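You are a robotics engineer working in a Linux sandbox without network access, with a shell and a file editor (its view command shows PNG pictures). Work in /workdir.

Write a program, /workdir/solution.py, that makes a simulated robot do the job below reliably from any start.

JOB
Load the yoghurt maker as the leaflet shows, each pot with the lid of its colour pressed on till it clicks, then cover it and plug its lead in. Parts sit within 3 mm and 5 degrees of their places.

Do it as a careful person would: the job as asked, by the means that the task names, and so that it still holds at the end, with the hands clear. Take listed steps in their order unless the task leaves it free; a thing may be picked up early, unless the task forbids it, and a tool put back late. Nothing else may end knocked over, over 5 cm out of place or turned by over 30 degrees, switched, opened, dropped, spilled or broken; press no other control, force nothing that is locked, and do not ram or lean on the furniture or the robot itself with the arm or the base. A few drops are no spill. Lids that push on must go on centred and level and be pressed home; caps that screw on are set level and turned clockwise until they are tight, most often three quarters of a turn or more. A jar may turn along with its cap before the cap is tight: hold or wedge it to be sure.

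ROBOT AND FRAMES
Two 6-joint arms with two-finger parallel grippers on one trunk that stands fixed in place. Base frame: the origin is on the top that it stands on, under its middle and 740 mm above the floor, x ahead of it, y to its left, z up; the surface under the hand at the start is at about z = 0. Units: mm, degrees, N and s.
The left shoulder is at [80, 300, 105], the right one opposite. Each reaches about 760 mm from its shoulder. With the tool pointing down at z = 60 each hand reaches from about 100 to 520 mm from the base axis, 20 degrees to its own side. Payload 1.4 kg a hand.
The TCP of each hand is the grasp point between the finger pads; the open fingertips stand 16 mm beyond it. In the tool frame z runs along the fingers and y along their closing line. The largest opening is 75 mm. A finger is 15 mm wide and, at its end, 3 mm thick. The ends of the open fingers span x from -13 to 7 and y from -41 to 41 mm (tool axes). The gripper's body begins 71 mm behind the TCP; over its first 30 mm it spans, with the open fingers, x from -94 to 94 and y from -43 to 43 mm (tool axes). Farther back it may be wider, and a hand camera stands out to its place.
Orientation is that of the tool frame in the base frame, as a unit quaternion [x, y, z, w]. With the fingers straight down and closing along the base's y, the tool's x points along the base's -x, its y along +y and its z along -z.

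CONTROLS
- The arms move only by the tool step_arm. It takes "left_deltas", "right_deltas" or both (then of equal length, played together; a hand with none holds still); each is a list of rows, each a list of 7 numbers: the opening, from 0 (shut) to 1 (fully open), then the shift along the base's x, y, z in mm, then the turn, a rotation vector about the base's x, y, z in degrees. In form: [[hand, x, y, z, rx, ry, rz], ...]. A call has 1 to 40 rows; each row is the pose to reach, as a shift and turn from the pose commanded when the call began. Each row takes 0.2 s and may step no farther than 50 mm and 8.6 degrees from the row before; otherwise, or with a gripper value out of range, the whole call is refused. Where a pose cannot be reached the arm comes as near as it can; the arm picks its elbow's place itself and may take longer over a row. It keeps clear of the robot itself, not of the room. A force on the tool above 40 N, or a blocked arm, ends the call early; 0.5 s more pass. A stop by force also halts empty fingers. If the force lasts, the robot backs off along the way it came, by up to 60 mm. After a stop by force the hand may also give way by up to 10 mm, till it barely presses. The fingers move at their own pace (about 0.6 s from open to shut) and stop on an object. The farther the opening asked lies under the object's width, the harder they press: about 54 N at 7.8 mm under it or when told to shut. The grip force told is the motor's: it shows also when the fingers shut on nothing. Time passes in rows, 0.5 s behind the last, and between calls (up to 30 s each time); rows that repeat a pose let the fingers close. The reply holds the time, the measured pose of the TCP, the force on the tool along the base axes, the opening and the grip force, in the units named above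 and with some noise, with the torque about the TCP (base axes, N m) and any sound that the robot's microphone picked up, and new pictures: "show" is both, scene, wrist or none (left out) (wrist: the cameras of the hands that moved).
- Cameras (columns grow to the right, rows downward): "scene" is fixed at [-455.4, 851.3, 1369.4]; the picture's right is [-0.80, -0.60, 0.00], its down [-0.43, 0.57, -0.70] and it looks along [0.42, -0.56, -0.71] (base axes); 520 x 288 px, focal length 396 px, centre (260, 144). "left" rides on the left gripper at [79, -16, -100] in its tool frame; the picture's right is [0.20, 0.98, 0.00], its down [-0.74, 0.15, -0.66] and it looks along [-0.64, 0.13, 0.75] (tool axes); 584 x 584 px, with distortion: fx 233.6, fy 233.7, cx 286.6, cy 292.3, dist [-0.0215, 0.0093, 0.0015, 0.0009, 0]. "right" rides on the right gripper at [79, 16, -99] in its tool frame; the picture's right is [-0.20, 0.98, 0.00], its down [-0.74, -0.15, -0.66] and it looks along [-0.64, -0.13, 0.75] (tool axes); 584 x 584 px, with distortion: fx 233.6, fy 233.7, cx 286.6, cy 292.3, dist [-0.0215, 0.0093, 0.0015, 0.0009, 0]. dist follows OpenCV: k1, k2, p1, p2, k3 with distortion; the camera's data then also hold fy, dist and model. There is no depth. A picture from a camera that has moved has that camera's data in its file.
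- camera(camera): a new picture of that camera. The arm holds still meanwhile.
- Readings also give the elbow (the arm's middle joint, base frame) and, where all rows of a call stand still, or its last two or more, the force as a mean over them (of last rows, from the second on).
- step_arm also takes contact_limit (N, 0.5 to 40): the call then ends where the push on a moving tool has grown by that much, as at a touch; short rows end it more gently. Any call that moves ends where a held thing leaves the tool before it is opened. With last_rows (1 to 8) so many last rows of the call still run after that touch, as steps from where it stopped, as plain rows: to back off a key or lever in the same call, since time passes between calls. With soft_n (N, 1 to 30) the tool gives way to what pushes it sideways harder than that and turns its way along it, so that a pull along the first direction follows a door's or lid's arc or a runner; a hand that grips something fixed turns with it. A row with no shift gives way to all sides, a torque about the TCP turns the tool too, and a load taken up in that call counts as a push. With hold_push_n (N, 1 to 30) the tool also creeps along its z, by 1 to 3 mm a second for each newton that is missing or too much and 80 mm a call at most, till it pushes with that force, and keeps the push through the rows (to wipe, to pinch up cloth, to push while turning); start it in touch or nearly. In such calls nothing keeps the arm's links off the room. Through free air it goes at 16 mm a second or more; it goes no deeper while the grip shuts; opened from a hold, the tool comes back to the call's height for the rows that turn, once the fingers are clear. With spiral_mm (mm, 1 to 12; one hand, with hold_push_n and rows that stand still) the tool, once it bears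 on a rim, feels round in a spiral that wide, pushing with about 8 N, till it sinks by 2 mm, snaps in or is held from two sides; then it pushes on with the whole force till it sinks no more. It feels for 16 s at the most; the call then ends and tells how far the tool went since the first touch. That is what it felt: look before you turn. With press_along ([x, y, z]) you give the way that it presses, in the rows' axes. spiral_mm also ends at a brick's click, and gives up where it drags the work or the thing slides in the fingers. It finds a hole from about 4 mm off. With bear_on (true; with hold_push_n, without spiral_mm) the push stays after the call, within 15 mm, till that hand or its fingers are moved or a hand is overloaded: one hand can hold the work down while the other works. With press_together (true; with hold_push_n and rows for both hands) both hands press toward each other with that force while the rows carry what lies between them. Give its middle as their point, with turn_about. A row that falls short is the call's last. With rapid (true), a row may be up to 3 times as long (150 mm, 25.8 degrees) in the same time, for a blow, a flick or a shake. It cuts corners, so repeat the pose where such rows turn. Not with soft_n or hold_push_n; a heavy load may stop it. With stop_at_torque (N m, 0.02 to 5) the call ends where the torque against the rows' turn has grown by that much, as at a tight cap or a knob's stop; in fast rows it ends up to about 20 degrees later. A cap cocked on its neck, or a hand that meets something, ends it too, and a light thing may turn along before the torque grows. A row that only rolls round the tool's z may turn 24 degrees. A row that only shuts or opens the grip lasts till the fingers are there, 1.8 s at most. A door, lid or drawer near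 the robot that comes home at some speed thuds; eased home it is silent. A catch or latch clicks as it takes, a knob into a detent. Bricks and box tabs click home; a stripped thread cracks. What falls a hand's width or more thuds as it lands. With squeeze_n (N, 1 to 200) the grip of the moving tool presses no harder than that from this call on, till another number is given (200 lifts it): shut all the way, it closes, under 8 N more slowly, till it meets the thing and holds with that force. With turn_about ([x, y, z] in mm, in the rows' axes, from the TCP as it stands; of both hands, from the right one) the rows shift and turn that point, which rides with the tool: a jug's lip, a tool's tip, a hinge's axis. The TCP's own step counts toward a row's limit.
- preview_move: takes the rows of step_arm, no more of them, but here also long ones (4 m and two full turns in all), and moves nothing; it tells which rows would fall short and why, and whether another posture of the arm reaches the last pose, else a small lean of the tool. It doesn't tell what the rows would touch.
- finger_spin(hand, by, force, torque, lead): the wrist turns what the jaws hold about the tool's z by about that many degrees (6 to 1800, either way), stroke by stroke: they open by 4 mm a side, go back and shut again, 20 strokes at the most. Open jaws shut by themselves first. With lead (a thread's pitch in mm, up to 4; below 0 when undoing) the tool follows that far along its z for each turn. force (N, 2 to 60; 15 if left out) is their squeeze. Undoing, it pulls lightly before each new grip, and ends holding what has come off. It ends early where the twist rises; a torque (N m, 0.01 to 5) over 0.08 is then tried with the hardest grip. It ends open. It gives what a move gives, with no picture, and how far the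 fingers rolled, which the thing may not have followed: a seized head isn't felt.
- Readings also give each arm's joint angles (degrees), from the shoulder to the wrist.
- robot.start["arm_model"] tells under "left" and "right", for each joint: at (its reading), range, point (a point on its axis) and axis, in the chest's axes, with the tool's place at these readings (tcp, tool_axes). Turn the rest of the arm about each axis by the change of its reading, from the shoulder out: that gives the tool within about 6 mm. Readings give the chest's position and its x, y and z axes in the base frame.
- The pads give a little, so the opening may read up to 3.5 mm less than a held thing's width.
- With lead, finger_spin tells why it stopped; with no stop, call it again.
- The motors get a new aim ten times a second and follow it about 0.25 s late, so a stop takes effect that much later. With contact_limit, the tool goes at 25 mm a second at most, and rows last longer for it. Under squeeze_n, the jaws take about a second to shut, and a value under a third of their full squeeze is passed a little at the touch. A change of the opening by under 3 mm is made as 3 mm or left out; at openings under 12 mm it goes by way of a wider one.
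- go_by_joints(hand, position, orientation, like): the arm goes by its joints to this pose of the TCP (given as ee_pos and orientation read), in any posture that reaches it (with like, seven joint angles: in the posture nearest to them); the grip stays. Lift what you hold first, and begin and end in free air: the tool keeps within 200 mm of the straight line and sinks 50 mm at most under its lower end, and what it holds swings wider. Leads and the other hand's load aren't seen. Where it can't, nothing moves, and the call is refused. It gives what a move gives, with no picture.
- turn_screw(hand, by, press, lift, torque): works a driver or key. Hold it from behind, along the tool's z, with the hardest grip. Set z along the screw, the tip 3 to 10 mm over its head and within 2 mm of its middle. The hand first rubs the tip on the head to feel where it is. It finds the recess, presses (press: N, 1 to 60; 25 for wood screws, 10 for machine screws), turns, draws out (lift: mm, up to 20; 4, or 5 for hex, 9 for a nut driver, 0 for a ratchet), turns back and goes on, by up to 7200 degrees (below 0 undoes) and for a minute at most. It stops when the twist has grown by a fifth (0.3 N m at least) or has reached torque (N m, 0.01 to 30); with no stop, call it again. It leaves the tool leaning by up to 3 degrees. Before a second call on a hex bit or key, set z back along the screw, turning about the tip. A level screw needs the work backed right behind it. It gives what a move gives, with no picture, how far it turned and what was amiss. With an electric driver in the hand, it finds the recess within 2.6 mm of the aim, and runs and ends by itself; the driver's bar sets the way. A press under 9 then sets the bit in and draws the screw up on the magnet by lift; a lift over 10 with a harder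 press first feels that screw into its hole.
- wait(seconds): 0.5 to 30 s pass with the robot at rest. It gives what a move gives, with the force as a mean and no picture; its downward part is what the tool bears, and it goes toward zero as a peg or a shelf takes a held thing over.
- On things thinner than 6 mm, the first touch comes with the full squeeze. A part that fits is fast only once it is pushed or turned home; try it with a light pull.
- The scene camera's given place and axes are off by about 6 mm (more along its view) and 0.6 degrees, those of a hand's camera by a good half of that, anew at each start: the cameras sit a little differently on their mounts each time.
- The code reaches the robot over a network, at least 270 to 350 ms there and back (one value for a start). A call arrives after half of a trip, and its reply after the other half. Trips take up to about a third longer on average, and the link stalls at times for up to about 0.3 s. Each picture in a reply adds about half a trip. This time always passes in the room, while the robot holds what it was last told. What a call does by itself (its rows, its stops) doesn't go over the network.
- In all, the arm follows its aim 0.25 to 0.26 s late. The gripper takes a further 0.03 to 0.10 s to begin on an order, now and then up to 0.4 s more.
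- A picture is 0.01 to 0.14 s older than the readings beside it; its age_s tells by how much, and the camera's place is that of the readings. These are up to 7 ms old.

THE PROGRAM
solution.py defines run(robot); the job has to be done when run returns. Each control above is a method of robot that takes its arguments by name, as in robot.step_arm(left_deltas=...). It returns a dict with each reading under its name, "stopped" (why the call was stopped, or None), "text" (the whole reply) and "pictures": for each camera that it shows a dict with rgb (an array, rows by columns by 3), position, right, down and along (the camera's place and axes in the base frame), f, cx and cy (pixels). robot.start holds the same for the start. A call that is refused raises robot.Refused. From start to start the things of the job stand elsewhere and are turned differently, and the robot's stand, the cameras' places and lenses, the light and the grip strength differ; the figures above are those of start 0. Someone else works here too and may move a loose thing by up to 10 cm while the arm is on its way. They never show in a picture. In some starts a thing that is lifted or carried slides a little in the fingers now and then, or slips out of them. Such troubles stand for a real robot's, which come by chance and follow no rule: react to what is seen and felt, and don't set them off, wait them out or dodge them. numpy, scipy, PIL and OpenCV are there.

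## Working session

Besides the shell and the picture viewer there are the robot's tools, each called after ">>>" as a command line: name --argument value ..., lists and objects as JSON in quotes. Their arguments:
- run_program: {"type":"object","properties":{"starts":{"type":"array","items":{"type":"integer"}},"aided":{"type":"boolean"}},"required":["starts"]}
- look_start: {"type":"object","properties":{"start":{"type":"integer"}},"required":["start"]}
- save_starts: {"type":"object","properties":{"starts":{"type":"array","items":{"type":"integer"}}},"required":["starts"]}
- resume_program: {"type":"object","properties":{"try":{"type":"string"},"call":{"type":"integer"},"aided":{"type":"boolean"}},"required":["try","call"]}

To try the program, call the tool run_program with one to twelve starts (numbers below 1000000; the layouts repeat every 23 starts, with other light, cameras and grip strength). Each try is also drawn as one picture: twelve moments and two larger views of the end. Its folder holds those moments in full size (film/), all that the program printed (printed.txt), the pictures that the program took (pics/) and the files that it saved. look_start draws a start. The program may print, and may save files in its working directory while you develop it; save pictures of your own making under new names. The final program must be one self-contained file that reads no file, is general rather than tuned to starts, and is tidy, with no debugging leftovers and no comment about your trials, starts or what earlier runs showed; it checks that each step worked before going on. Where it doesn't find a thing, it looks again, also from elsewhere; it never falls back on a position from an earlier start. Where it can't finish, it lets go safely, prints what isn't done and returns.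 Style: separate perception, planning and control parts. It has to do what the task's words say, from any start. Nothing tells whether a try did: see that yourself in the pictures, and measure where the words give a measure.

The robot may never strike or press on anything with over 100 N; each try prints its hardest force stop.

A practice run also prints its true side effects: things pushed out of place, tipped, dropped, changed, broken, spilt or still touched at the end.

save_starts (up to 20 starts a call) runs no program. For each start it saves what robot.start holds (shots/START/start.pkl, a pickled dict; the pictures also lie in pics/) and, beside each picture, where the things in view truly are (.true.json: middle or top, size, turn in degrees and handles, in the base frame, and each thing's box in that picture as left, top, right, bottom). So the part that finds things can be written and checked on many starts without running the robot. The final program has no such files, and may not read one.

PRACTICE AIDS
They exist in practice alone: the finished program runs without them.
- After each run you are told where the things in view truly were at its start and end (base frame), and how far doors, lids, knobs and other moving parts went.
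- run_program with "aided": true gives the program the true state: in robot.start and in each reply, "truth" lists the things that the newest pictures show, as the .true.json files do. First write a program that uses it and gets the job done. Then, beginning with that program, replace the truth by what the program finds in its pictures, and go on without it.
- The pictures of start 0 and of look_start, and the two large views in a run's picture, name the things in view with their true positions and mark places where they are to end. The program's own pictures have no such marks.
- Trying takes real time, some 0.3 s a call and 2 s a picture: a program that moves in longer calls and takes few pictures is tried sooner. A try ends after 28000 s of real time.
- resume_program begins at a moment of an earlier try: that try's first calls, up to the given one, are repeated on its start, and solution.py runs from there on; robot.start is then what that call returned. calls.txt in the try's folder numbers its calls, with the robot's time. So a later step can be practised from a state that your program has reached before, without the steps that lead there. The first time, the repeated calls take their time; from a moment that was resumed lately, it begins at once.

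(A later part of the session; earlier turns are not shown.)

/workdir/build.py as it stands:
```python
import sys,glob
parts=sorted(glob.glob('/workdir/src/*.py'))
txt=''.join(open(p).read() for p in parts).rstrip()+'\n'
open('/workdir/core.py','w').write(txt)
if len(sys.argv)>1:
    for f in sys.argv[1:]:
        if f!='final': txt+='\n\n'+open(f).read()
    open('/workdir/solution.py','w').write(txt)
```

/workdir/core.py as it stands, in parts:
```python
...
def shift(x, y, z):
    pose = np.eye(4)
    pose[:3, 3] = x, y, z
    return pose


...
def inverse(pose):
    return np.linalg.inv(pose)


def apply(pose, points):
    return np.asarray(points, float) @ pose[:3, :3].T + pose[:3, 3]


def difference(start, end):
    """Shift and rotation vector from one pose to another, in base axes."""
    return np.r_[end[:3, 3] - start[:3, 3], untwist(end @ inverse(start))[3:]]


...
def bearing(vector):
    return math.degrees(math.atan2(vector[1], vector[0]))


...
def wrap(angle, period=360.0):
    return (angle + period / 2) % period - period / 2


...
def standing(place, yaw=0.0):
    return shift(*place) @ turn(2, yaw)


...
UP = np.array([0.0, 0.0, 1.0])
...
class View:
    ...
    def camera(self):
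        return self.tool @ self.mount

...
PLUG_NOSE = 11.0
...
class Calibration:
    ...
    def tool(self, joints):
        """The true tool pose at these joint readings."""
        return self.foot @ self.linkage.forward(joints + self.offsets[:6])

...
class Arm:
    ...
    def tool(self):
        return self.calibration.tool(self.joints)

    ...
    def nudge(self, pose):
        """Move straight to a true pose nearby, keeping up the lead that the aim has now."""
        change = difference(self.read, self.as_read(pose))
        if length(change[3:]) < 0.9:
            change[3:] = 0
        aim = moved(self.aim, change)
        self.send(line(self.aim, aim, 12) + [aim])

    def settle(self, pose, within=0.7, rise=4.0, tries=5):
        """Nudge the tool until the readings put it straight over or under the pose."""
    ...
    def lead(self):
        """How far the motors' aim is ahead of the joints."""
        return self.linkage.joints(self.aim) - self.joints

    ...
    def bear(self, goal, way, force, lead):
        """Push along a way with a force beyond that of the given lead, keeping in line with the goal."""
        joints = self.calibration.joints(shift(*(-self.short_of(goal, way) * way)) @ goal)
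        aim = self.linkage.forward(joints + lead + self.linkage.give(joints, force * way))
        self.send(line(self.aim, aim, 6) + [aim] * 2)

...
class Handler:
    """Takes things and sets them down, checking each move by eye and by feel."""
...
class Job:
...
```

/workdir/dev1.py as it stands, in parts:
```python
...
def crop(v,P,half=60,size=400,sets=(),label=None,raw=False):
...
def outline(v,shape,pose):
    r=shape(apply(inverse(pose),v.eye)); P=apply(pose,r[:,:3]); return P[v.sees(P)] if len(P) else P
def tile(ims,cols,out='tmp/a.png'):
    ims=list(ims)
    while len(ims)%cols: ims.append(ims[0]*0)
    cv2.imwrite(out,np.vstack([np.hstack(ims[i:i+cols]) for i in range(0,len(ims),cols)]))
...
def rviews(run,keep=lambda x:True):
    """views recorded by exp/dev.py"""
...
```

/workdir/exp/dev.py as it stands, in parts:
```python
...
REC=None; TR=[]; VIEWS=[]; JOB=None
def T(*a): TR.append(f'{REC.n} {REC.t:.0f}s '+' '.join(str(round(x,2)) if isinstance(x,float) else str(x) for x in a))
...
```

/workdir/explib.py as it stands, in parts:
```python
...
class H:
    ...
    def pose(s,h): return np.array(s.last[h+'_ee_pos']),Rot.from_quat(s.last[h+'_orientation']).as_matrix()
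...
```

```bash
cd /workdir && ./trc 028_start7 627 790 | grep -v drift | cut -c1-190 | head -120
```

```text
627 1413s  admit True 0.70/30 [ 0.2 -0.4  1.6] ([394., 174.,  44.]), 0)
627 1413s STEP 17 plug_in () cpu184
629 1420s  confirm plug True [455.4 353.   -2.9] 0.83/39 None
631 1426s  confirm plug True [456.5 352.5  -1.5] 0.98/46 None
638 1437s  sink 0.99 off [0.  0.6] F [ 1.1 -1.   6.7]
642 1444s  load [ 0.9  0.1 10.5] pitch 5.04 lean 3.2 [456.4 350.6  35. ] 0.94/16 0.94/16 w 19.0 None
644 1453s  load [ 0.9  0.2 10.4] pitch 5.39 lean 3.04 [512.4 299.4  43. ] 0.94/15 0.94/15 w 19.0 ([520., 304.,  43.]), 87)
644 1453s  socket True [477.1 261.9   0.6] 0.81/29 0.86/31
647 1459s  load [ 0.2  0.2 10. ] pitch 5.12 lean 0.94 [504.3 288.4  26.2] 0.78/14 0.88/14 w 19.0 ([513., 293.,  26.]), 89)
647 1459s  socket True [477.3 261.3   0.6] 0.94/30 0.94/30
655 1473s  sink -0.34 off [-0.6 -1.9] F [3.2 0.3 6.4]
656 1475s  load [ 0.2  0.2 10. ] pitch 5.12 lean 0.71 [502.7 285.5   0.3] 0.12/2 0.25/4 w 19.0 ([511., 290.,   0.]), 91)
656 1475s  socket False [477.3 261.3   0.6] 0.25/7 0.12/2
659 1482s   bear 1 [ 7.5  8.6  0.3 -0.3  0.7  0. ] [ 1.4  0.7 -0.3] False
660 1484s   bear 3 [ 4.2  6.3  1.9 -0.3  0.8  0. ] [0.2 2.4 0. ] False
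661 1486s   bear 6 [ 3.4  4.1  1.8  0.   0.3 -0.3] [5.1 6.  1.4] False
662 1488s   bear 9 [ 1.5  0.6  1.7  0.3  0.7 -0.3] [8.3 7.3 2.5] False
663 1490s   bear 12 [ 0.4 -1.   1.8  0.6  0.2 -0.7] [ 9.4 10.2  2.8] False
664 1492s   bear 15 [ 0.1 -2.4  1.5  1.2  0.1 -0.9] [12.2 13.1  1.7] False
665 1494s   bear 18 [-0.9 -3.6  1.2  1.3  0.1 -1.1] [14.2 14.   1.6] False
666 1496s   bear 21 [-1.5 -4.8  1.2  1.5 -0.1 -1.2] [16.1 18.   1.4] False
667 1498s   bear 24 [-1.9 -6.1  0.9  1.6  0.1 -1.3] [ 9.9 21.3 -4.8] False
668 1500s   bear 27 [-2.6 -7.1  1.6  1.6  0.1 -1.3] [17.3 23.1 -0.5] False
669 1502s   bear 30 [-3.1 -8.3  1.9  1.7 -0.1 -1.7] [20.1 26.4  0.4] False
670 1504s   bear 33 [ -4.  -12.3   1.2   1.6  -0.1  -1.9] [20.6 26.9 -0.3] False
671 1509s   bear 0 [ 0.5 -2.   2.1  2.1 -1.6  0.8] [5.6 1.3 1.8] False
678 1520s   bear 1 [ 8.2  7.7  0.7 -0.4  0.4 -0.1] [ 0.7 -0.1 -0.1] False
679 1522s   bear 3 [ 4.7  3.5 -1.  -1.   1.   0.1] [ 3.   0.7 -1.8] False
680 1524s   bear 6 [ 3.2  0.4 -0.5 -0.5  0.7 -0.4] [7.8 4.9 0.1] False
681 1526s   bear 9 [ 2.4 -1.8 -0.7 -0.1  0.4 -0.5] [ 2.6  6.4 -3.8] False
682 1528s   bear 12 [ 0.6 -4.   0.1 -0.1  0.5 -0.5] [10.5  9.6  0.4] False
683 1530s   bear 15 [-0.4 -5.9  0.   0.3  0.3 -0.9] [11.7 11.9  0.3] False
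684 1532s   bear 18 [-1.3 -7.4  0.1  0.6  0.2 -0.8] [13.4 15.2 -0.1] False
685 1534s   bear 21 [-2.4 -8.8  0.3  0.9  0.3 -1. ] [15.5 17.6  0.7] False
686 1536s   bear 24 [ -2.7 -10.1  -0.    1.2   0.   -1.2] [10.8 20.4 -3.2] False
687 1538s   bear 27 [ -3.3 -11.2   0.5   1.3  -0.   -1.5] [18.  21.5  2.7] False
688 1540s   bear 30 [ -4.  -13.6   0.2   1.4  -0.1  -1.6] [14.3 22.5 -5.5] False
689 1542s   bear 33 [ -5.3 -15.7   0.5   1.2   0.1  -1.8] [21.9 28.1  1.4] False
690 1548s   bear 0 [-0.2 -5.2  1.5  1.8 -1.4  0.5] [5.2 1.7 2.2] False
697 1558s   bear 1 [ 3.8  2.6  1.5 -0.8 -0.  -1.6] [-2.6 -7.8 17.8] False
698 1560s   bear 3 [ 5.4  4.   1.6  0.4 -0.5 -1.8] [-7.1 -6.3 15.8] False
699 1562s   bear 6 [ 5.1  3.6  1.3  0.3 -0.  -1.8] [-5.4 -4.8 16.5] False
700 1564s   bear 9 [ 4.7  2.4  0.5  0.5 -0.2 -2.1] [ 1.9 -2.4 18.2] False
701 1566s   bear 12 [ 4.4  1.3  0.1  0.7 -0.2 -2.2] [-1.9 -0.4 11.8] False
702 1568s   bear 15 [ 3.1 -1.5 -1.   0.9  0.1 -2.6] [-0.7  0.6 12.6] False
703 1570s   bear 18 [ 2.  -2.7 -1.1  1.3 -0.  -2.9] [ 1.8  3.7 11.6] False
704 1572s   bear 21 [ 1.4 -4.7 -1.7  1.5 -0.3 -3. ] [ 7.3  5.9 13.8] False
705 1574s   bear 24 [ 0.4 -6.1 -2.6  1.9 -0.3 -3.3] [ 7.4  6.9 10.4] False
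706 1577s   bear 27 [-0.2 -7.4 -3.   2.1 -0.4 -3.5] [11.4  8.9 10.4] False
707 1579s   bear 30 [-0.7 -8.8 -4.   2.2 -0.4 -3.6] [12.8 13.   9.1] False
708 1581s   bear 33 [-0.9 -9.9 -4.8  2.3 -0.2 -3.9] [ 8.5 17.2  3.2] False
709 1586s   bear 0 [19.5 19.5 -4.4  7.3 -4.9 -1. ] [-2.2 -1.8  4.1] False
716 1597s   bear 1 [ 5.3  7.6 -2.1 -0.2  1.2 -0.2] [ 3.3 -0.2  0.5] False
717 1599s   bear 3 [ 3.1  4.1 -2.9 -0.8  1.3 -0.6] [4.5 2.7 0.5] False
718 1601s   bear 6 [ 2.   2.4 -2.4  0.1  0.8 -1. ] [ 7.3  4.7 -0.6] False
719 1603s   bear 9 [ 1.8  1.1 -2.1  0.3  0.7 -1.2] [ 6.6  7.7 -1.4] False
720 1605s   bear 12 [ 1.3 -0.2 -1.8  0.7  0.4 -1.4] [10.2 10.6  0.2] False
721 1607s   bear 15 [ 1.3 -2.  -1.   0.6  0.  -1.6] [12.8 13.3  0.5] False
722 1609s   bear 18 [ 1.  -3.1 -1.3  0.7  0.1 -1.8] [13.4 14.1  1.6] False
723 1611s   bear 21 [ 0.8 -4.1 -1.2  1.  -0.  -2.1] [16.5 17.2  2.4] False
724 1613s   bear 24 [ 0.4 -5.5 -1.6  1.5  0.1 -2.4] [11.6 20.2 -2.8] False
725 1615s   bear 27 [-0.1 -6.6 -1.1  1.4 -0.1 -2.5] [19.6 22.4  2.1] False
726 1617s   bear 30 [-0.5 -7.8 -1.1  1.9 -0.2 -2.8] [15.4 25.  -3.6] False
727 1618s   bear 33 [-1.  -8.7 -1.1  1.8 -0.  -3. ] [18.5 27.6 -0.2] False
728 1624s   bear 0 [ 5.   0.4  0.8  1.7 -1.5  0. ] [3.6 2.  0.7] False
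735 1635s   bear 1 [ 9.6 10.6  0.9  0.1 -0.  -0.1] [-1.2 -0.7 -0.7] False
736 1636s   bear 3 [ 4.5  6.8  0.1 -0.3  1.  -0.4] [ 3.1 -0.9  0.4] False
737 1639s   bear 6 [ 0.9  3.7  0.8 -0.1  0.9 -0.8] [6.2 3.6 1.1] False
738 1641s   bear 9 [ 0.4  1.9  0.6  0.8  0.5 -1.4] [ 3.7  7.6 -1.2] False
739 1643s   bear 12 [ 0.4  0.6  1.7  1.1  0.1 -1.6] [ 8.9 10.   0. ] False
740 1645s   bear 15 [ 0.4 -1.   1.7  1.3 -0.  -1.8] [ 9.8 12.9  0.3] False
741 1646s   bear 18 [-0.3 -2.4  2.4  1.6 -0.2 -2.1] [14.8 14.6  1.6] False
742 1648s   bear 21 [-0.6 -3.2  2.1  2.  -0.1 -2.4] [13.6 16.6  0.2] False
743 1650s   bear 24 [-1.1 -4.1  1.8  2.  -0.1 -2.4] [10.4 19.2 -2.5] False
744 1652s   bear 27 [-1.3 -5.6  2.2  2.1 -0.2 -2.9] [12.6 22.2 -1.6] False
745 1654s   bear 30 [-1.7 -6.7  2.5  2.2 -0.3 -3.2] [19.3 24.7  2.7] False
746 1656s   bear 33 [-2.3 -7.8  2.   2.3 -0.2 -3.6] [20.  26.6  0.1] False
747 1661s   bear 0 [-4.7 -5.4  1.6  0.1  0.3  0.4] [ 1.4 -0.3 -0.3] False
747 1661s TROUBLE plug_in the plug does not click in
750 1666s  load [ 0.7  0.1 10.1] pitch 3.95 lean 4.69 [513.4 294.8  43.2] 0.88/15 0.94/17 w 19.2 ([521., 297.,  42.]), 83)
750 1666s  socket False [477.3 261.3   0.6] 0.00/0 0.00/0
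750 1666s TROUBLE plug_in the socket is not to be seen
753 1678s  load [0.5 0.1 9.9] pitch 3.92 lean 3.81 [455.  350.4  28.8] 0.89/16 0.89/16 w 19.0 ([463., 354.,  28.]), 84)
759 1688s  sink 2.12 off [-0.1  1.1] F [-0.5 -0.8  7.1]
765 1699s  confirm plug True [457.4 354.   -1.7] 0.98/44 None
767 1705s  confirm plug True [458.7 355.2  -1.6] 0.94/44 ([466., 358.,   0.]), 90)
778 1721s  sink 1.05 off [-0.5  0.4] F [-0.4 -1.   7.4]
782 1728s  load [ 1.5  0.1 10.4] pitch 5.14 lean 2.95 [459.9 352.8  35. ] 0.94/15 0.94/15 w 19.0 ([467., 357.,  34.]), 87)
784 1737s  load [ 1.4  0.2 10.2] pitch 5.52 lean 3.37 [513.2 294.2  43.1] 0.94/15 0.94/15 w 19.2 ([520., 299.,  43.]), 86)
784 1737s  socket False [477.3 261.3   0.6] 0.00/0 0.00/0
784 1737s TROUBLE plug_in the socket is not to be seen
787 1742s  load [ 1.3  0.2 10.1] pitch 5.76 lean 3.52 [513.1 294.9  43.1] 0.94/15 0.94/15 w 19.0 ([520., 297.,  43.]), 86)
787 1742s  socket False [477.3 261.3   0.6] 0.00/0 0.00/0
787 1742s TROUBLE plug_in the socket is not to be seen
790 1754s  load [ 1.3  0.1 10.2] pitch 6.08 lean 1.82 [457.8 353.   29.5] 0.94/15 0.94/15 w 19.0 ([466., 357.,  30.]), 87)
```

```bash
cd /workdir && for s in 8 9 12 25 26 29; do echo == $s; awk '/STEP 17/{p=1} p' runs/028_start$s/trace.txt | grep -E "bear|socket|sink|admit|TROU" | sed -E 's/array\(//' | cut -c1-110 | tail -n +4 | awk '{ if($3=="bear"){ $2=""; } print }' | head -22; done; ./trc 028_start7 595 612 | grep maker
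```

```text
== 8
772 1754s  sink -0.61 off [-0.  -0.2] F [-0.9 -0.3  5.4]
773 1756s  socket True [ 368.5 -173.4    0.3] 0.98/41 0.98/41
776  bear 1 [-2.7 12.2 1.3 -0.1 0.1 0.3] [-2.2 -0.5 -1. ] False
777  bear 3 [-1.4 8.7 1.6 -0.5 -0.2 -0.2] [ 0. 1.7 -1.4] False
778  bear 6 [-1.4 5.9 1.7 -0.5 0. -0.5] [0.2 7. 3.5] False
779  bear 9 [-1. 2.5 1.1 -0.1 0.3 -0.9] [-1.5 9. 3.9] False
780  bear 12 [-0.3 0.2 0.8 0.3 0.1 -0.9] [-2.4 12.5 3.5] False
781  bear 15 [ 0.2 -0.8 0.6 1.1 0.6 -1.3] [-5.5 16. 2.4] False
782  bear 18 [ 0.7 -3. 0.3 1.2 0.4 -1.2] [-4.9 20.8 3.9] False
783  bear 21 [ 1. -4.3 -0.3 1.3 0.3 -1.3] [-5.2 23.5 4. ] False
784  bear 24 [ 2.1 -8. -0.7 1.2 0.7 -1. ] [-5.3 18.1 -3.3] True
785  bear 0 [ 1.2 -1.8 -1. 2. 0.5 -0.1] [ 2.4 2.3 -2.1] True
789 1787s  admit True 0.76/37 [ 0.4 -0.4  0. ] None
== 9
705 1284s  sink -1.48 off [-0.9 -1.8] F [4.1 0.2 8.6]
706 1285s  socket False [481.9 195.2   1.5] 0.04/1 0.00/0
709  bear 1 [ 7.6 9. 0.3 0.5 0.6 -0.3] [ 1. -0.7 -1.4] False
710  bear 3 [ 5. 6.4 2.6 0. 0.5 -0.5] [ 1.6 1.1 -2.7] False
711  bear 6 [ 3.6 3.3 2.5 0.2 0.4 -0.8] [ 4.1 4.7 -0.1] False
712  bear 9 [ 0.8 0.2 2.4 0.2 -0. -0.8] [9.3 6.9 3.2] False
713  bear 12 [-0.1 -2.1 2.1 0.8 -0.3 -1.2] [10.2 9.6 2.9] False
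714  bear 15 [-1. -3.7 1.6 1.2 -0.7 -1.2] [10.8 11.9 3. ] False
715  bear 18 [-2. -5.2 0.9 1.3 -1.2 -1.5] [13.4 15.5 4.5] False
716  bear 21 [-2.7 -6.9 0.7 1.9 -1.3 -1.7] [16.4 17.2 4.1] False
717  bear 24 [-3.1 -8.2 -0.1 2. -1.4 -1.9] [11.7 22.2 -2.1] False
718  bear 27 [-3.9 -9.5 0.4 2.1 -1.5 -2.1] [14.4 25. 1.3] False
719  bear 30 [ -4.6 -10.8 0.3 2.4 -1.6 -2.5] [14.9 28.7 -1.9] False
720  bear 33 [ -6.1 -12.3 -0.5 2.4 -1.4 -2.6] [24.5 28.3 5.2] False
721  bear 0 [ 0.1 -1. 1.4 3.1 -2.9 0.1] [ 4.6 1.6 -0.9] False
728  bear 1 [10. 9.5 2. -0. -0.4 -0.5] [ 0.3 0.8 -0.1] False
729  bear 3 [ 5.1 6.2 0.8 -0.7 0.7 -0.7] [4. 0.6 0.8] False
730  bear 6 [ 3.3 3. -0.2 -0.2 0.5 -1. ] [ 7.4 2.9 -0.2] False
731  bear 9 [ 1.1 -0.5 -0.6 -0.1 0.1 -1.3] [7.8 6.1 0.5] False
732  bear 12 [ 0.1 -2.8 -0.8 0.7 -0.6 -1.6] [ 4.8 9.8 -1. ] False
733  bear 15 [-1.1 -4.6 -0.5 0.8 -0.6 -1.6] [12.6 11.3 2.8] False
734  bear 18 [-1.8 -6.3 -1.1 1.3 -0.8 -1.9] [ 7. 15.2 -2.2] False
== 12
822 1723s  sink 0.64 off [ 0.2 -0.1] F [-1.6 -0.2  5.8]
823 1724s  socket True [298.8 371.8  -0.9] 1.00/32 1.00/32
827  bear 1 [-6.2 11.4 1.4 -0.1 -0.3 0.1] [-1.2 -0.3 0.6] False
828  bear 3 [-4.5 8.4 1.7 -0.9 -0.6 -0.2] [-1. -0.8 -4. ] False
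829  bear 6 [-3.4 6.1 1.3 -0.9 -0.4 -0.2] [-3.6 2.5 0.6] False
830  bear 9 [-1.6 2.9 1.7 -0.7 -0.2 -0.2] [-4.2 7.2 -0.5] False
831  bear 12 [-0.8 1.2 1.8 -0.3 0. -0.4] [-6.7 9.3 3.2] False
832  bear 15 [-0.1 -0.3 1.6 -0.3 0. -0.2] [-6.6 14. 4. ] False
833  bear 18 [ 2.2 -3.6 1. -0.3 -0.2 -0.4] [-8.1 11.9 -2.7] True
834  bear 0 [ 0.6 -1. 0.4 0.4 0.3 -0.2] [-0.6 2.8 2.2] True
838 1752s  admit True 0.61/30 [-0.2  0.7  2.1] ([304., 387.,  16.]), 89)
== 25
651 1483s  sink 2.66 off [ 0.1 -0.1] F [-0.6  2.4  9.4]
652 1484s  socket True [ 346.1 -172.6    0.6] 0.83/39 0.83/39
656  bear 1 [ 0.1 12.1 0.9 -0.1 0.4 -0.1] [ 0.1 0.5 -0.4] False
657  bear 3 [-0.7 8.1 1.6 -0.7 0.5 -0.2] [ 0. 3.1 -0.8] False
658  bear 6 [-0. 5.2 1.7 -0.2 0.4 -0.6] [0. 7.2 2.6] False
659  bear 9 [-0.1 2.5 1.2 -0.1 -0. -0.6] [ 0.6 11.7 5.9] False
660  bear 12 [ 0.1 0.5 0.7 0.5 0.1 -0.8] [-0.1 14.8 4.2] False
661  bear 15 [-0. -1.4 -0.1 0.5 0.1 -0.9] [-2.1 14.7 1.7] False
662  bear 18 [ 0. -2.4 -0.2 1.1 0.2 -1.2] [ 0.1 21.8 5. ] False
663  bear 21 [ 0.4 -3.5 -0.7 1.3 0.4 -1.4] [-2.8 22.6 4.1] False
664  bear 24 [ 0. -7.5 -1.3 0.7 0.5 -1.4] [-3.1 24.2 2.7] True
665  bear 0 [-0.2 -1.2 -0.8 2. 0.4 0. ] [ 3. 2.8 -1.4] True
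669 1518s  admit True 0.68/34 [-0.2 -0.1  0.5] ([ 355., -152.,   15.]), 91)
== 26
658 1388s  sink 3.47 off [-0.8 -2.2] F [-0.4  0.8  6.1]
659 1389s  socket False [ 355.7 -162.1    0.3] 0.00/0 0.04/1
665  bear 1 [-0.2 12. 0.1 -0.4 -0.1 -0.1] [1. 0.4 1.1] False
666  bear 3 [ 0.1 6.4 -0.9 -1.6 -0.2 -0.2] [-0.1 1.6 0.5] False
667  bear 6 [-0.1 3.1 -0.9 -0.8 -0.3 -0.3] [0.5 8.8 4.7] False
668  bear 9 [ 0.3 -0.3 -1.5 -0.6 -0.1 -0.8] [-0.8 9.9 4.2] False
669  bear 12 [ 0.7 -1.8 -1.5 0.2 0.1 -1.4] [-1.1 14.6 3.2] False
670  bear 15 [ 0.5 -2.4 -1.8 0.5 0.1 -1.3] [-0.1 15.9 2.1] False
671  bear 18 [ 0.9 -4. -2. 0.7 0.2 -1.6] [-1.1 21.2 3.4] False
672  bear 21 [ 1. -4.7 -2.8 0.8 0.3 -1.8] [-1.6 23.3 3.6] False
673  bear 24 [ 1. -6. -3.3 0.7 0.2 -2. ] [-1.7 25.6 4.9] False
674  bear 27 [ 1.5 -7.6 -4. 1.3 0.2 -2.4] [-4.2 31.1 1.8] False
675  bear 30 [ 1.4 -8.7 -4.3 1.8 0.2 -2.6] [-2. 35.3 2.5] False
676  bear 33 [ 2.6 -11.1 -4.8 1.6 0.2 -2.7] [-3.1 33. 2.3] False
677 1425s TROUBLE plug_in the right arm was stopped
680 1430s  socket True [ 356.4 -165.1    0.4] 0.22/8 0.84/31
683 1435s  socket True [ 357.2 -165.1    0.4] 0.87/27 0.87/27
687 1442s  sink 2.41 off [-1.4 -3.4] F [-1.8 -0.8  7.4]
688 1443s  socket False [ 357.2 -165.1    0.4] 0.00/0 0.06/2
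695  bear 1 [-0.6 12.8 -0.2 -0.4 -0.1 -0.2] [-0.5 -0.6 -0.1] False
696  bear 3 [-0.5 8. 0.1 -1.6 0.1 -0.7] [ 0.3 -0.4 -0.1] False
697  bear 6 [-0.3 5.2 -1.5 -0.7 0.4 -1.4] [2.1 5.6 0.2] False
== 29
651 1442s  sink -0.01 off [ 0.2 -0.6] F [ 0.2 -0.4  7.9]
652 1444s  socket False [ 299.5 -220.    -0.3] 0.00/0 0.21/3
657  bear 1 [ 1.5 12.7 0.1 -0.6 0.1 0. ] [-0.3 -0.5 0.3] False
658  bear 3 [-1.5 8.4 0.2 -1.3 0.7 -0.1] [ 1.5 2.2 -0.5] False
659  bear 6 [-1.7 6.2 -0.1 -0.5 0.5 -0.6] [2.1 7.4 1.6] False
660  bear 9 [-1.3 4.9 -0.2 0.2 0.5 -1.2] [1.9 8.9 1.3] False
661  bear 12 [-0.7 4.1 -0.3 0.4 0.5 -1.5] [ 1.9 13.1 2.7] False
662  bear 15 [-1. 3.1 -0.9 0.6 0.4 -1.7] [ 2.4 16.7 2.7] False
663  bear 18 [-1. 2.6 -1.3 0.8 0.4 -1.9] [ 3.6 16.6 3.5] False
664  bear 21 [-0.9 1.7 -2.1 0.8 0.3 -1.9] [ 1.1 18.9 2.8] False
665  bear 24 [-1. 0.7 -2.4 0.9 0.4 -2.2] [ 2.8 24.4 2.7] False
666  bear 27 [-0.7 -0. -2.6 1.2 0.3 -2.5] [ 1.5 26.3 4. ] False
667  bear 30 [ -1.5 -12.3 -2.3 -1.6 0.4 -1.6] [ 3.5 24.8 2.9] True
668  bear 0 [-0.6 -5.9 -1.3 1.4 -0.1 -0.1] [ 0.5 2.2 -4.2] True
672 1483s  admit True 0.63/31 [-0.4 -3.3  1.1] None
604 1372s  maker True [383.5 169.9   0.4] 44.86 0.65/192 n2 ([392.3, 170.3,   0. ]), 45.0)
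606 1378s  maker True [383.9 169.9   1. ] 45.06 0.64/187 n2 ([392.3, 170.3,   0. ]), 45.0)
610 1385s  maker True [383.1 170.8   0.5] 45.12 0.64/182 n2 ([392.3, 170.3,   0. ]), 45.0)
```

```bash
cd /workdir && cat > tmp/v7.py <<'E'
from dev1 import *
R=rviews('028_start7',keep=lambda x:x['n'] in (644,647,656,750))
ims=[]
for n,v in R.items():
    M=v.scene.maker.pose; P=apply(M,[135,0,22])
    sets=[(outline(v,boss_edges,M),(0,255,0))]
    if v.load: sets.append((outline(v,plug_edges,v.tool@v.load.pose),(0,0,255)))
    ims.append(crop(v,P,half=90,size=500,sets=sets,label=n))
    print(n,[ (t['name'],t['centre'],t.get('yaw')) for t in v.truth if 'maker' in t['name'] or 'plug' in t['name']], M[:3,3],bearing(M[:,0]))
tile(ims,2)
E
./py tmp/v7.py
```

```text
644 [('yoghurt maker', [396.0, 180.0, 26.0], -135.0), ('lead plug', [520.0, 304.0, 51.0], 133.0)] [383.11 170.75   0.49] 45.11536690485911
647 [('yoghurt maker', [396.0, 180.0, 26.0], -135.0), ('lead plug', [513.0, 293.0, 34.0], 135.0)] [383.12 167.88   0.57] 45.01681050803539
656 [('yoghurt maker', [396.0, 180.0, 26.0], -135.0), ('lead plug', [511.0, 290.0, 8.0], 135.0)] [383.21 167.32   0.63] 44.96167060716497
750 [('yoghurt maker', [368.0, 150.0, 26.0], -137.0), ('lead plug', [521.0, 297.0, 50.0], 134.0)] [383.21 167.32   0.63] 44.96167060716497
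```

View /workdir/tmp/a.png

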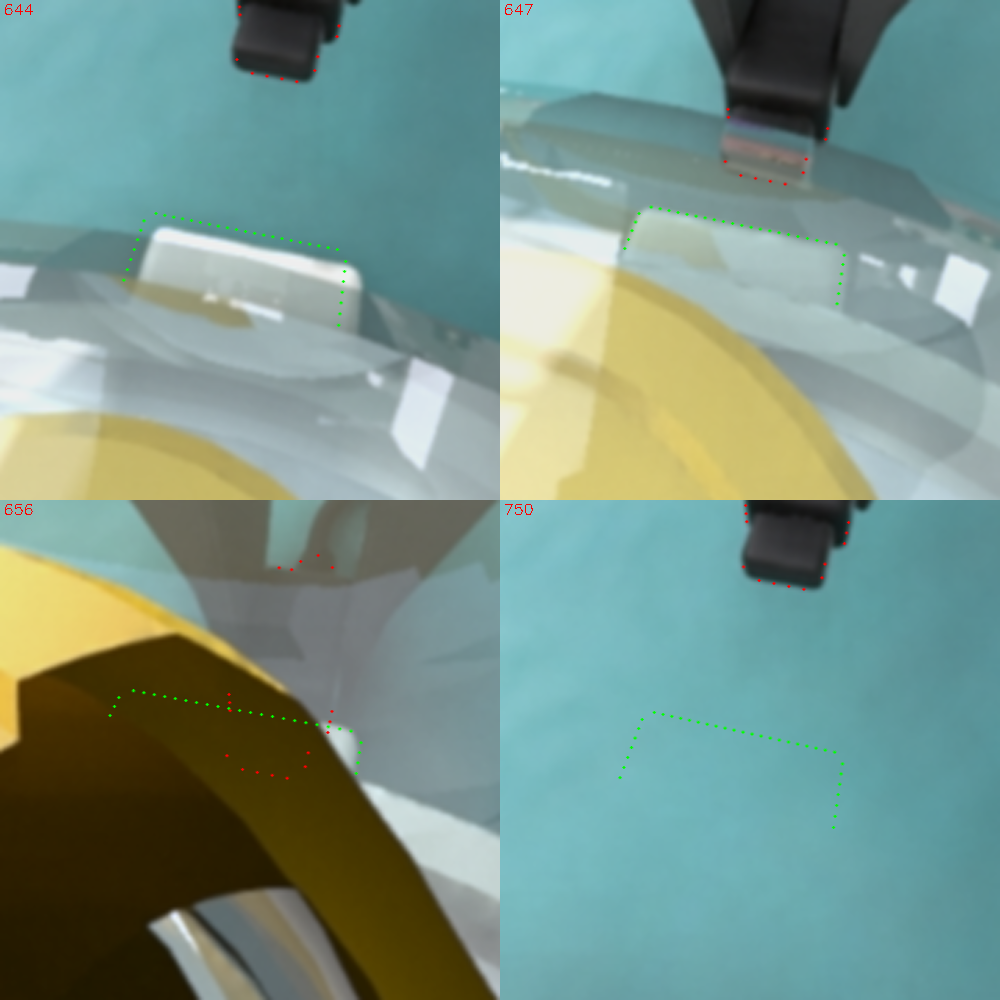

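```bash
cd /workdir && ./trc 028_start9 728 800 | grep -E "bear|admit|TROU" | cut -c1-100 | awk '{$2="";print}' | tail -n +4; echo; ./trc 028_start26 695 800 | grep -E "bear|admit|TROU" | cut -c1-100| awk '{$2="";print}'; grep -h -B1 "True$" runs/02[2-5]*/trace.txt | grep -A1 -E "bear (1|2|3)[0-9]" | tail -8; cat exp/e9.py | head -70
```

```text
731  bear 9 [ 1.1 -0.5 -0.6 -0.1 0.1 -1.3] [7.8 6.1 0.5] False
732  bear 12 [ 0.1 -2.8 -0.8 0.7 -0.6 -1.6] [ 4.8 9.8 -1. ] False
733  bear 15 [-1.1 -4.6 -0.5 0.8 -0.6 -1.6] [12.6 11.3 2.8] False
734  bear 18 [-1.8 -6.3 -1.1 1.3 -0.8 -1.9] [ 7. 15.2 -2.2] False
735  bear 21 [-5.2 -9.4 -0.7 1.1 -0.4 -2.1] [15.3 16.3 3.9] True
736  bear 0 [-1.3 -2.5 0. 1.5 -1.5 -0.3] [-3.3 2.8 -8.3] True
740  admit True 0.62/29 [-0.4 -0.2 1.3] None

695  bear 1 [-0.6 12.8 -0.2 -0.4 -0.1 -0.2] [-0.5 -0.6 -0.1] False
696  bear 3 [-0.5 8. 0.1 -1.6 0.1 -0.7] [ 0.3 -0.4 -0.1] False
697  bear 6 [-0.3 5.2 -1.5 -0.7 0.4 -1.4] [2.1 5.6 0.2] False
698  bear 9 [-0. 2.6 -4.2 -0.5 0.3 -1.7] [ 2.6 8.2 -2.5] False
699  bear 12 [ 0.4 -0. -3.6 -0.1 0.1 -2.2] [ 1.7 12.3 -2.7] False
700  bear 15 [ 0.5 -2. -3.3 -0.1 0.2 -2.4] [ 0.2 14.6 1.8] False
701  bear 18 [ 0.6 -2.7 -3.5 0.3 -0.2 -2.3] [-0.8 17.5 1.8] False
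702  bear 21 [ 0.9 -4.2 -3.6 0.5 0. -2.6] [-0.6 22.7 2.2] False
703  bear 24 [ 1.4 -5.4 -4.1 0.7 0.1 -2.9] [-3.1 24.1 1.7] False
704  bear 27 [ 1.6 -6.5 -4.3 1.1 0.4 -3.2] [-4.8 26.7 2.3] False
705  bear 30 [ 1.9 -8. -4.1 1.5 0.6 -3.5] [-5.8 32.5 2.1] False
706  bear 33 [ 1.8 -9. -4.9 1.7 0.7 -3.8] [-4.7 35.3 4.6] False
707  bear 0 [ 0.7 0.7 -4.2 2.1 0.6 -0.9] [-3.4 -1.1 -8.8] False
713  bear 1 [-0.6 12.2 1.1 -0.8 0. -0.2] [-0.9 0.2 -1.2] False
714  bear 3 [-0.7 7. -0.6 -2. 0.3 -0.5] [-1. -0.7 -0.7] False
715  bear 6 [-0.8 3.9 -3.9 -1. 0.7 -0.9] [ 0.9 4.3 -5.9] False
716  bear 9 [ 0.7 1. -3. -0.8 0.9 -1.3] [ 0.2 9. -2.8] False
717  bear 12 [ 0.7 -2.1 -2.6 -0.8 1. -1.6] [-0.8 12.7 -0.4] False
718  bear 15 [ 0.9 -3.5 -2.6 -0.2 0.9 -1.9] [ 0. 15.5 2.2] False
719  bear 18 [ 1.1 -4.7 -2.6 -0.1 0.8 -2. ] [-2.9 18.6 -1.2] False
720  bear 21 [ 1. -6.4 -2.7 0.1 0.9 -2.4] [-0.4 22. 2.3] False
721  bear 24 [ 1.2 -7.7 -2.7 0.6 1.1 -2.6] [-3.3 26.2 3.3] False
722  bear 27 [ 1.1 -11.8 -3.2 0.1 0.7 -2. ] [ 0.1 28.9 1.2] True
723  bear 0 [ 0.8 -5.3 -2.9 1.2 0.6 -0.1] [ 1.4 3.9 -1.1] True
727  admit True 0.60/28 [-1. -1.9 2.1] None
406 807s   bear 15 [-1.5 -0.5 -3.6 -0.2  0.4  0.3] [-2.5  1.  21.9] True
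407 809s   bear 0 [ 0.1 -1.1 -0.1 -0.  -0.3  0.2] [-1.4  0.9 10.2] True
--
434 866s   bear 15 [-0.6 -0.9 -3.2 -0.3  0.2  0. ] [ 1.1  0.7 22.6] True
435 868s   bear 0 [-0.1 -0.8 -1.1 -0.1 -0.1  0. ] [1.6 1.1 3.9] True
--
522 1025s   bear 18 [-0.1 -6.  -1.5  0.1  0.2 -1.4] [ 0.4 18.8  6.1] True
523 1028s   bear 0 [-0.5 -1.4 -1.   1.   0.1 -0.3] [-2.   2.3 -1.7] True
def run(robot):
    r,L,R,ex,M,near=resume(robot,'/workdir/runs/011_start1/cal.pkl')
    try:
        a=R; k=a.linkage; H=inverse(standing([280.3,-123.8,-.5],180))@hand_pose([280.1,-123.8,19.4],0,10)
        jmove(L,hand_pose([330,-10,60],-75,25),True)
        at=lambda gap,dy=0,dz=0:M@standing([133+27+gap,dy,17+dz],180)@H
        a.nudge(at(12)); a.settle(at(12)); v=a.view()
        g=fit_edges(v,boss_edges,M,[4,4,.3,0,0,0],(14,10,6,4,3,2)); M=g.pose; print(apply(M,SOCKET),g.share,g.count)
        f=fit_edges(v,plug_edges,a.tool@inverse(H),[1,1,1,1,2,2],(4,3,2),masked=False); print(untwist(H@inverse(a.tool)@f.pose),f.share)
        rel=lambda:untwist(inverse(at(0)@inverse(H))@a.tool@inverse(H))
        for dy,dz in ((0,4),(0,-4),(0,2),(0,-2),(3,0),(0,0)):
            a.nudge(at(3,dy,dz)); a.settle(at(3,dy,dz),.4); a.nudge(at(3,dy,dz)); L.send([L.aim],look=True); print(dy,dz,'from',rel())
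            bias=k.joints(a.aim)-a.joints; u=-M[:3,0]
            for F in (1,3,6)+((9,12,15,18,22) if dy==dz==0 else ()):
                x=max(rel()[0],0); q=a.calibration.joints(at(-x,dy,dz))
                A=k.forward(q+bias+np.degrees(jac(k,q).T@(u*F)/KJ)); a.send(line(a.aim,A,4)+[A]*2)
                print('  ',F,rel(),a.force,notes(a),tru(r,'maker',M[:3,3]) if F>6 else '')
                if F>8: L.send([L.aim],look=True)
            if dy or dz: A=k.forward(a.calibration.joints(at(4,dy,dz))+bias); a.send(line(a.aim,A,6)+[A])
    finally: r.save(ex)
```

```bash
cd /workdir && cat mk build.py; cat tmp/ed.py; head -c 1500 runs/028_start7/printed.txt; python3 - <<'E'
import json,glob
print(json.load(open(sorted(glob.glob('/workdir/shots/7/pics/*scene.true.json'))[0])))
E
```

```text
#!/bin/bash
# ./mk            -> dev build;  ./mk RUN FIRST LAST -> dev build that resumes at step FIRST
cd /workdir; python3 build.py exp/dev.py $EXTRA
if [ -n "$1" ]; then sed -i "s/^RESUME=None/RESUME=('$1',$2,${3:-99})/" solution.py; grep -m1 "STEP $2 " runs/$1/trace.txt; fi
import sys,glob
parts=sorted(glob.glob('/workdir/src/*.py'))
txt=''.join(open(p).read() for p in parts).rstrip()+'\n'
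open('/workdir/core.py','w').write(txt)
if len(sys.argv)>1:
    for f in sys.argv[1:]:
        if f!='final': txt+='\n\n'+open(f).read()
    open('/workdir/solution.py','w').write(txt)
def sub(f,a,b,n=1):
    import glob
    f=glob.glob(f'/workdir/src/{f}*')[0]
    s=open(f).read(); assert s.count(a)>=1,(f,a); open(f,'w').write(s.replace(a,b) if n==0 else s.replace(a,b,n))
747 plug_in () the plug does not click in
750 plug_in () the socket is not to be seen
784 plug_in () the socket is not to be seen
787 plug_in () the socket is not to be seen
817 plug_in () the socket is not to be seen
Could not plug the lead in: the socket is not to be seen.
Not done: plug the lead in.
calls 830 time 1844.2 cpu 197
{'time_s': 0.0, 'things': [{'name': 'yoghurt maker', 'centre': [396.0, 180.0, 26.0], 'size': [247.0, 237.0, 52.0], 'yaw': -135.0, 'tilt': 0, 'foot_top_z': [0.0, 52.0], 'box': [247, 98, 310, 144]}, {'name': 'plain yoghurt pot', 'centre': [318.0, -160.0, 32.0], 'size': [54.0, 54.0, 64.0], 'yaw': -103.0, 'tilt': 0, 'foot_top_z': [0.0, 64.0], 'box': [290, 66, 303, 84]}, {'name': 'damson yoghurt pot', 'centre': [184.0, 212.0, 32.0], 'size': [54.0, 54.0, 64.0], 'yaw': 165.0, 'tilt': 0, 'foot_top_z': [0.0, 64.0], 'box': [328, 116, 345, 139]}, {'name': 'quince yoghurt pot', 'centre': [221.0, 94.0, 32.0], 'size': [54.0, 54.0, 64.0], 'yaw': -159.0, 'tilt': 0, 'foot_top_z': [0.0, 64.0], 'box': [315, 98, 331, 119]}, {'name': 'damson yoghurt pot', 'centre': [86.0, -82.0, 32.0], 'size': [54.0, 54.0, 64.0], 'yaw': -55.0, 'tilt': 0, 'foot_top_z': [0.0, 64.0], 'box': [344, 80, 353, 95]}, {'name': 'damson yoghurt pot', 'centre': [195.0, -1.0, 32.0], 'size': [54.0, 54.0, 64.0], 'yaw': -28.0, 'tilt': 0, 'foot_top_z': [0.0, 64.0], 'box': [320, 87, 335, 104]}, {'name': 'quince yoghurt pot', 'centre':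 [304.0, -29.0, 32.0], 'size': [54.0, 54.0, 64.0], 'yaw': -100.0, 'tilt': 0, 'foot_top_z': [0.0, 64.0], 'box': [294, 82, 307, 100]}, {'name': 'clear cover', 'centre': [752.0, 298.0, 42.0], 'size': [214.0, 214.0, 84.0], 'yaw': -136.0, 'tilt': 0, 'foot_top_z': [0.0, 84.0], 'box': [140, 115, 206, 166]}, {'name': 'white pot lid', 'centre': [540.0, 694.0, 8.0], 'size': [56.0, 56.0, 16.0], 'yaw': -22.0, 'tilt': 0, 'foot_top_z': [0.0, 16.0], 'box': [206, 235, 228, 257]}, {'name': 'purple pot lid', 'centre': [593.0, 391.0, 8.0], 'size': [56.0, 56.0, 16.0], 'yaw': 68.0, 'tilt': 0, 'foot_top_z': [0.0, 16.0], 'box': [207, 156, 225, 170]}, {'name': 'yellow pot lid', 'centre': [318.0, 345.0, 8.0], 'size': [56.0, 56.0, 16.0], 'yaw': -51.0, 'tilt': 0, 'foot_top_z': [0.0, 16.0], 'box': [291, 149, 308, 164]}, {'name': 'purple pot lid', 'centre': [651.0, 505.0, 8.0], 'size': [56.0, 56.0, 16.0], 'yaw': 123.0, 'tilt': 0, 'foot_top_z': [0.0, 16.0], 'box': [181, 180, 200, 197]}, {'name': 'yellow pot lid', 'centre': [390.0, -78.0, 8.0], 'size': [56.0, 56.0, 16.0], 'yaw': -95.0, 'tilt': 0, 'foot_top_z': [0.0, 16.0], 'box': [273, 89, 286, 94]}, {'name': 'purple pot lid', 'centre': [592.0, 104.0, 8.0], 'size': [56.0, 56.0, 16.0], 'yaw': -11.0, 'tilt': 0, 'foot_top_z': [0.0, 16.0], 'box': [220, 107, 235, 118]}, {'name': 'yellow pot lid', 'centre': [471.0, 499.0, 8.0], 'size': [56.0, 56.0, 16.0], 'yaw': 29.0, 'tilt': 0, 'foot_top_z': [0.0, 16.0], 'box': [241, 181, 260, 198]}, {'name': 'lead plug', 'centre': [464.0, 356.0, 8.0], 'size': [20.0, 16.0, 55.0], 'yaw': 45.0, 'tilt': 90, 'foot_top_z': [0.0, 16.0], 'box': [250, 152, 263, 163]}]}
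```

```bash
cd /workdir && cat > exp/pl.py <<'E'
def ptruth(a=None):
    REC.r.camera(camera='scene') if False else None
    o=REC.camera(camera='scene'); t={x['name']:x for x in o.get('truth') or []}
    if 'lead plug' not in t and a:
        o=REC.camera(camera=a.name); t.update({x['name']:x for x in o.get('truth') or []})
    m=t.get('yoghurt maker'); p=t.get('lead plug')
    if not(m and p): return 'unseen'
    M=standing(np.array(m['centre'])*[1,1,0],m['yaw']+180)@shift(-9.5,-4.2,0)
    return f"TRUE {apply(inverse(M),p['centre'])} yaw {wrap(p['yaw']-m['yaw']-270)} tilt {p['tilt']} ft {p['foot_top_z']} M {M[:2,3]}"
def pb(arm,goal,way,F,lead,seated):
    arm.bear(goal,way,F,lead); del TR[-1]
    R=JOB.scene.maker.pose[:3,:3]; d=difference(seated,arm.tool)
    T(f'  F{F}',d[:3]@R,d[3:]@R,'f',arm.force@R,arm.snapped,ptruth(arm))
E
cat > exp/pl1.py <<'E'
def push_plug(self,arm,seated):
    way, side = -self.scene.maker.pose[:3, 0], self.scene.maker.pose[:3, 1]
    arm.snapped=False
    for aside,above,top in ((0,0,15),(0,3,15),(0,-3,15),(-2.5,0,15),(2.5,0,15),(0,7,15),(-1.5,1.5,27)):
        goal = shift(*(aside * side + above * UP)) @ seated
        start = shift(*(-(PLUG_NOSE + 3) * way)) @ goal
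        arm.nudge(start); arm.settle(start, within=0.6, rise=1.2); lead=arm.lead()
        T('TRY',aside,above,difference(seated,arm.tool)[:3]@self.scene.maker.pose[:3,:3],ptruth(arm))
        for F in (1,3)+tuple(range(6,top+1,3)):
            if not arm.snapped: pb(arm,goal,way,F,lead,seated)
        pb(arm,goal,way,0,lead,seated)
        if arm.snapped: break
    return arm.snapped
Handler.push_plug=push_plug
Job.TRIES=1
E
EXTRA="exp/pl.py exp/pl1.py" ./mk 028_start7 17 18
```

```text
627 1413s STEP 17 plug_in () cpu184
```

>>> resume_program --try "028_start7" --call 627 --aided true

```text
start 7: the program ran to its end; ended at 1681 s after 203 calls; force stops 0; side effects: none; picture: runs/029_start7/film.png
truly, at the start (base frame, mm): yoghurt maker middle [396.0, 180.0, 26.0], turned -135.0 degrees; plain yoghurt pot middle [318.0, -160.0, 32.0], turned -103.0 degrees; damson yoghurt pot middle [184.0, 212.0, 32.0], turned 165.0 degrees; quince yoghurt pot middle [221.0, 94.0, 32.0], turned -159.0 degrees; damson yoghurt pot middle [86.0, -82.0, 32.0], turned -55.0 degrees; damson yoghurt pot middle [195.0, -1.0, 32.0], turned -28.0 degrees; quince yoghurt pot middle [304.0, -29.0, 32.0], turned -100.0 degrees; clear cover middle [752.0, 298.0, 42.0], turned -136.0 degrees; white pot lid middle [540.0, 694.0, 8.0], turned -22.0 degrees; purple pot lid middle [593.0, 391.0, 8.0], turned 68.0 degrees; yellow pot lid middle [318.0, 345.0, 8.0], turned -51.0 degrees; purple pot lid middle [651.0, 505.0, 8.0], turned 123.0 degrees; yellow pot lid middle [390.0, -78.0, 8.0], turned -95.0 degrees; purple pot lid middle [592.0, 104.0, 8.0], turned -11.0 degrees; yellow pot lid middle [471.0, 499.0, 8.0], turned 29.0 degrees; lead plug middle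 [464.0, 356.0, 8.0], turned 45.0 degrees
truly, at the end (base frame, mm): yoghurt maker middle [396.0, 180.0, 26.0], turned -135.0 degrees; plain yoghurt pot middle [393.0, 172.0, 56.0], turned -64.0 degrees; damson yoghurt pot middle [462.0, 153.0, 56.0], turned -176.0 degrees; quince yoghurt pot middle [442.0, 223.0, 56.0], turned -102.0 degrees; damson yoghurt pot middle [341.0, 122.0, 56.0], turned 74.0 degrees; quince yoghurt pot middle [410.0, 103.0, 56.0], turned -163.0 degrees; damson yoghurt pot middle [373.0, 243.0, 56.0], turned -2.0 degrees; quince yoghurt pot middle [322.0, 191.0, 56.0], turned -83.0 degrees; clear cover middle [392.0, 172.0, 86.0], turned -157.0 degrees; white pot lid middle [393.0, 172.0, 84.0], turned -98.0 degrees; purple pot lid middle [373.0, 243.0, 84.0], turned 32.0 degrees; yellow pot lid middle [442.0, 223.0, 84.0], turned -72.0 degrees; purple pot lid middle [462.0, 153.0, 84.0], turned 82.0 degrees; yellow pot lid middle [410.0, 103.0, 84.0], turned -90.0 degrees; purple pot lid middle [341.0, 122.0, 84.0], turned -10.0 degrees; yellow pot lid middle [322.0, 191.0, 84.0], turned -35.0 degrees
815 plug_in () the plug does not click in
Could not plug the lead in: the plug does not click in.
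Not done: plug the lead in.
calls 830 time 1681.1 cpu 7
```

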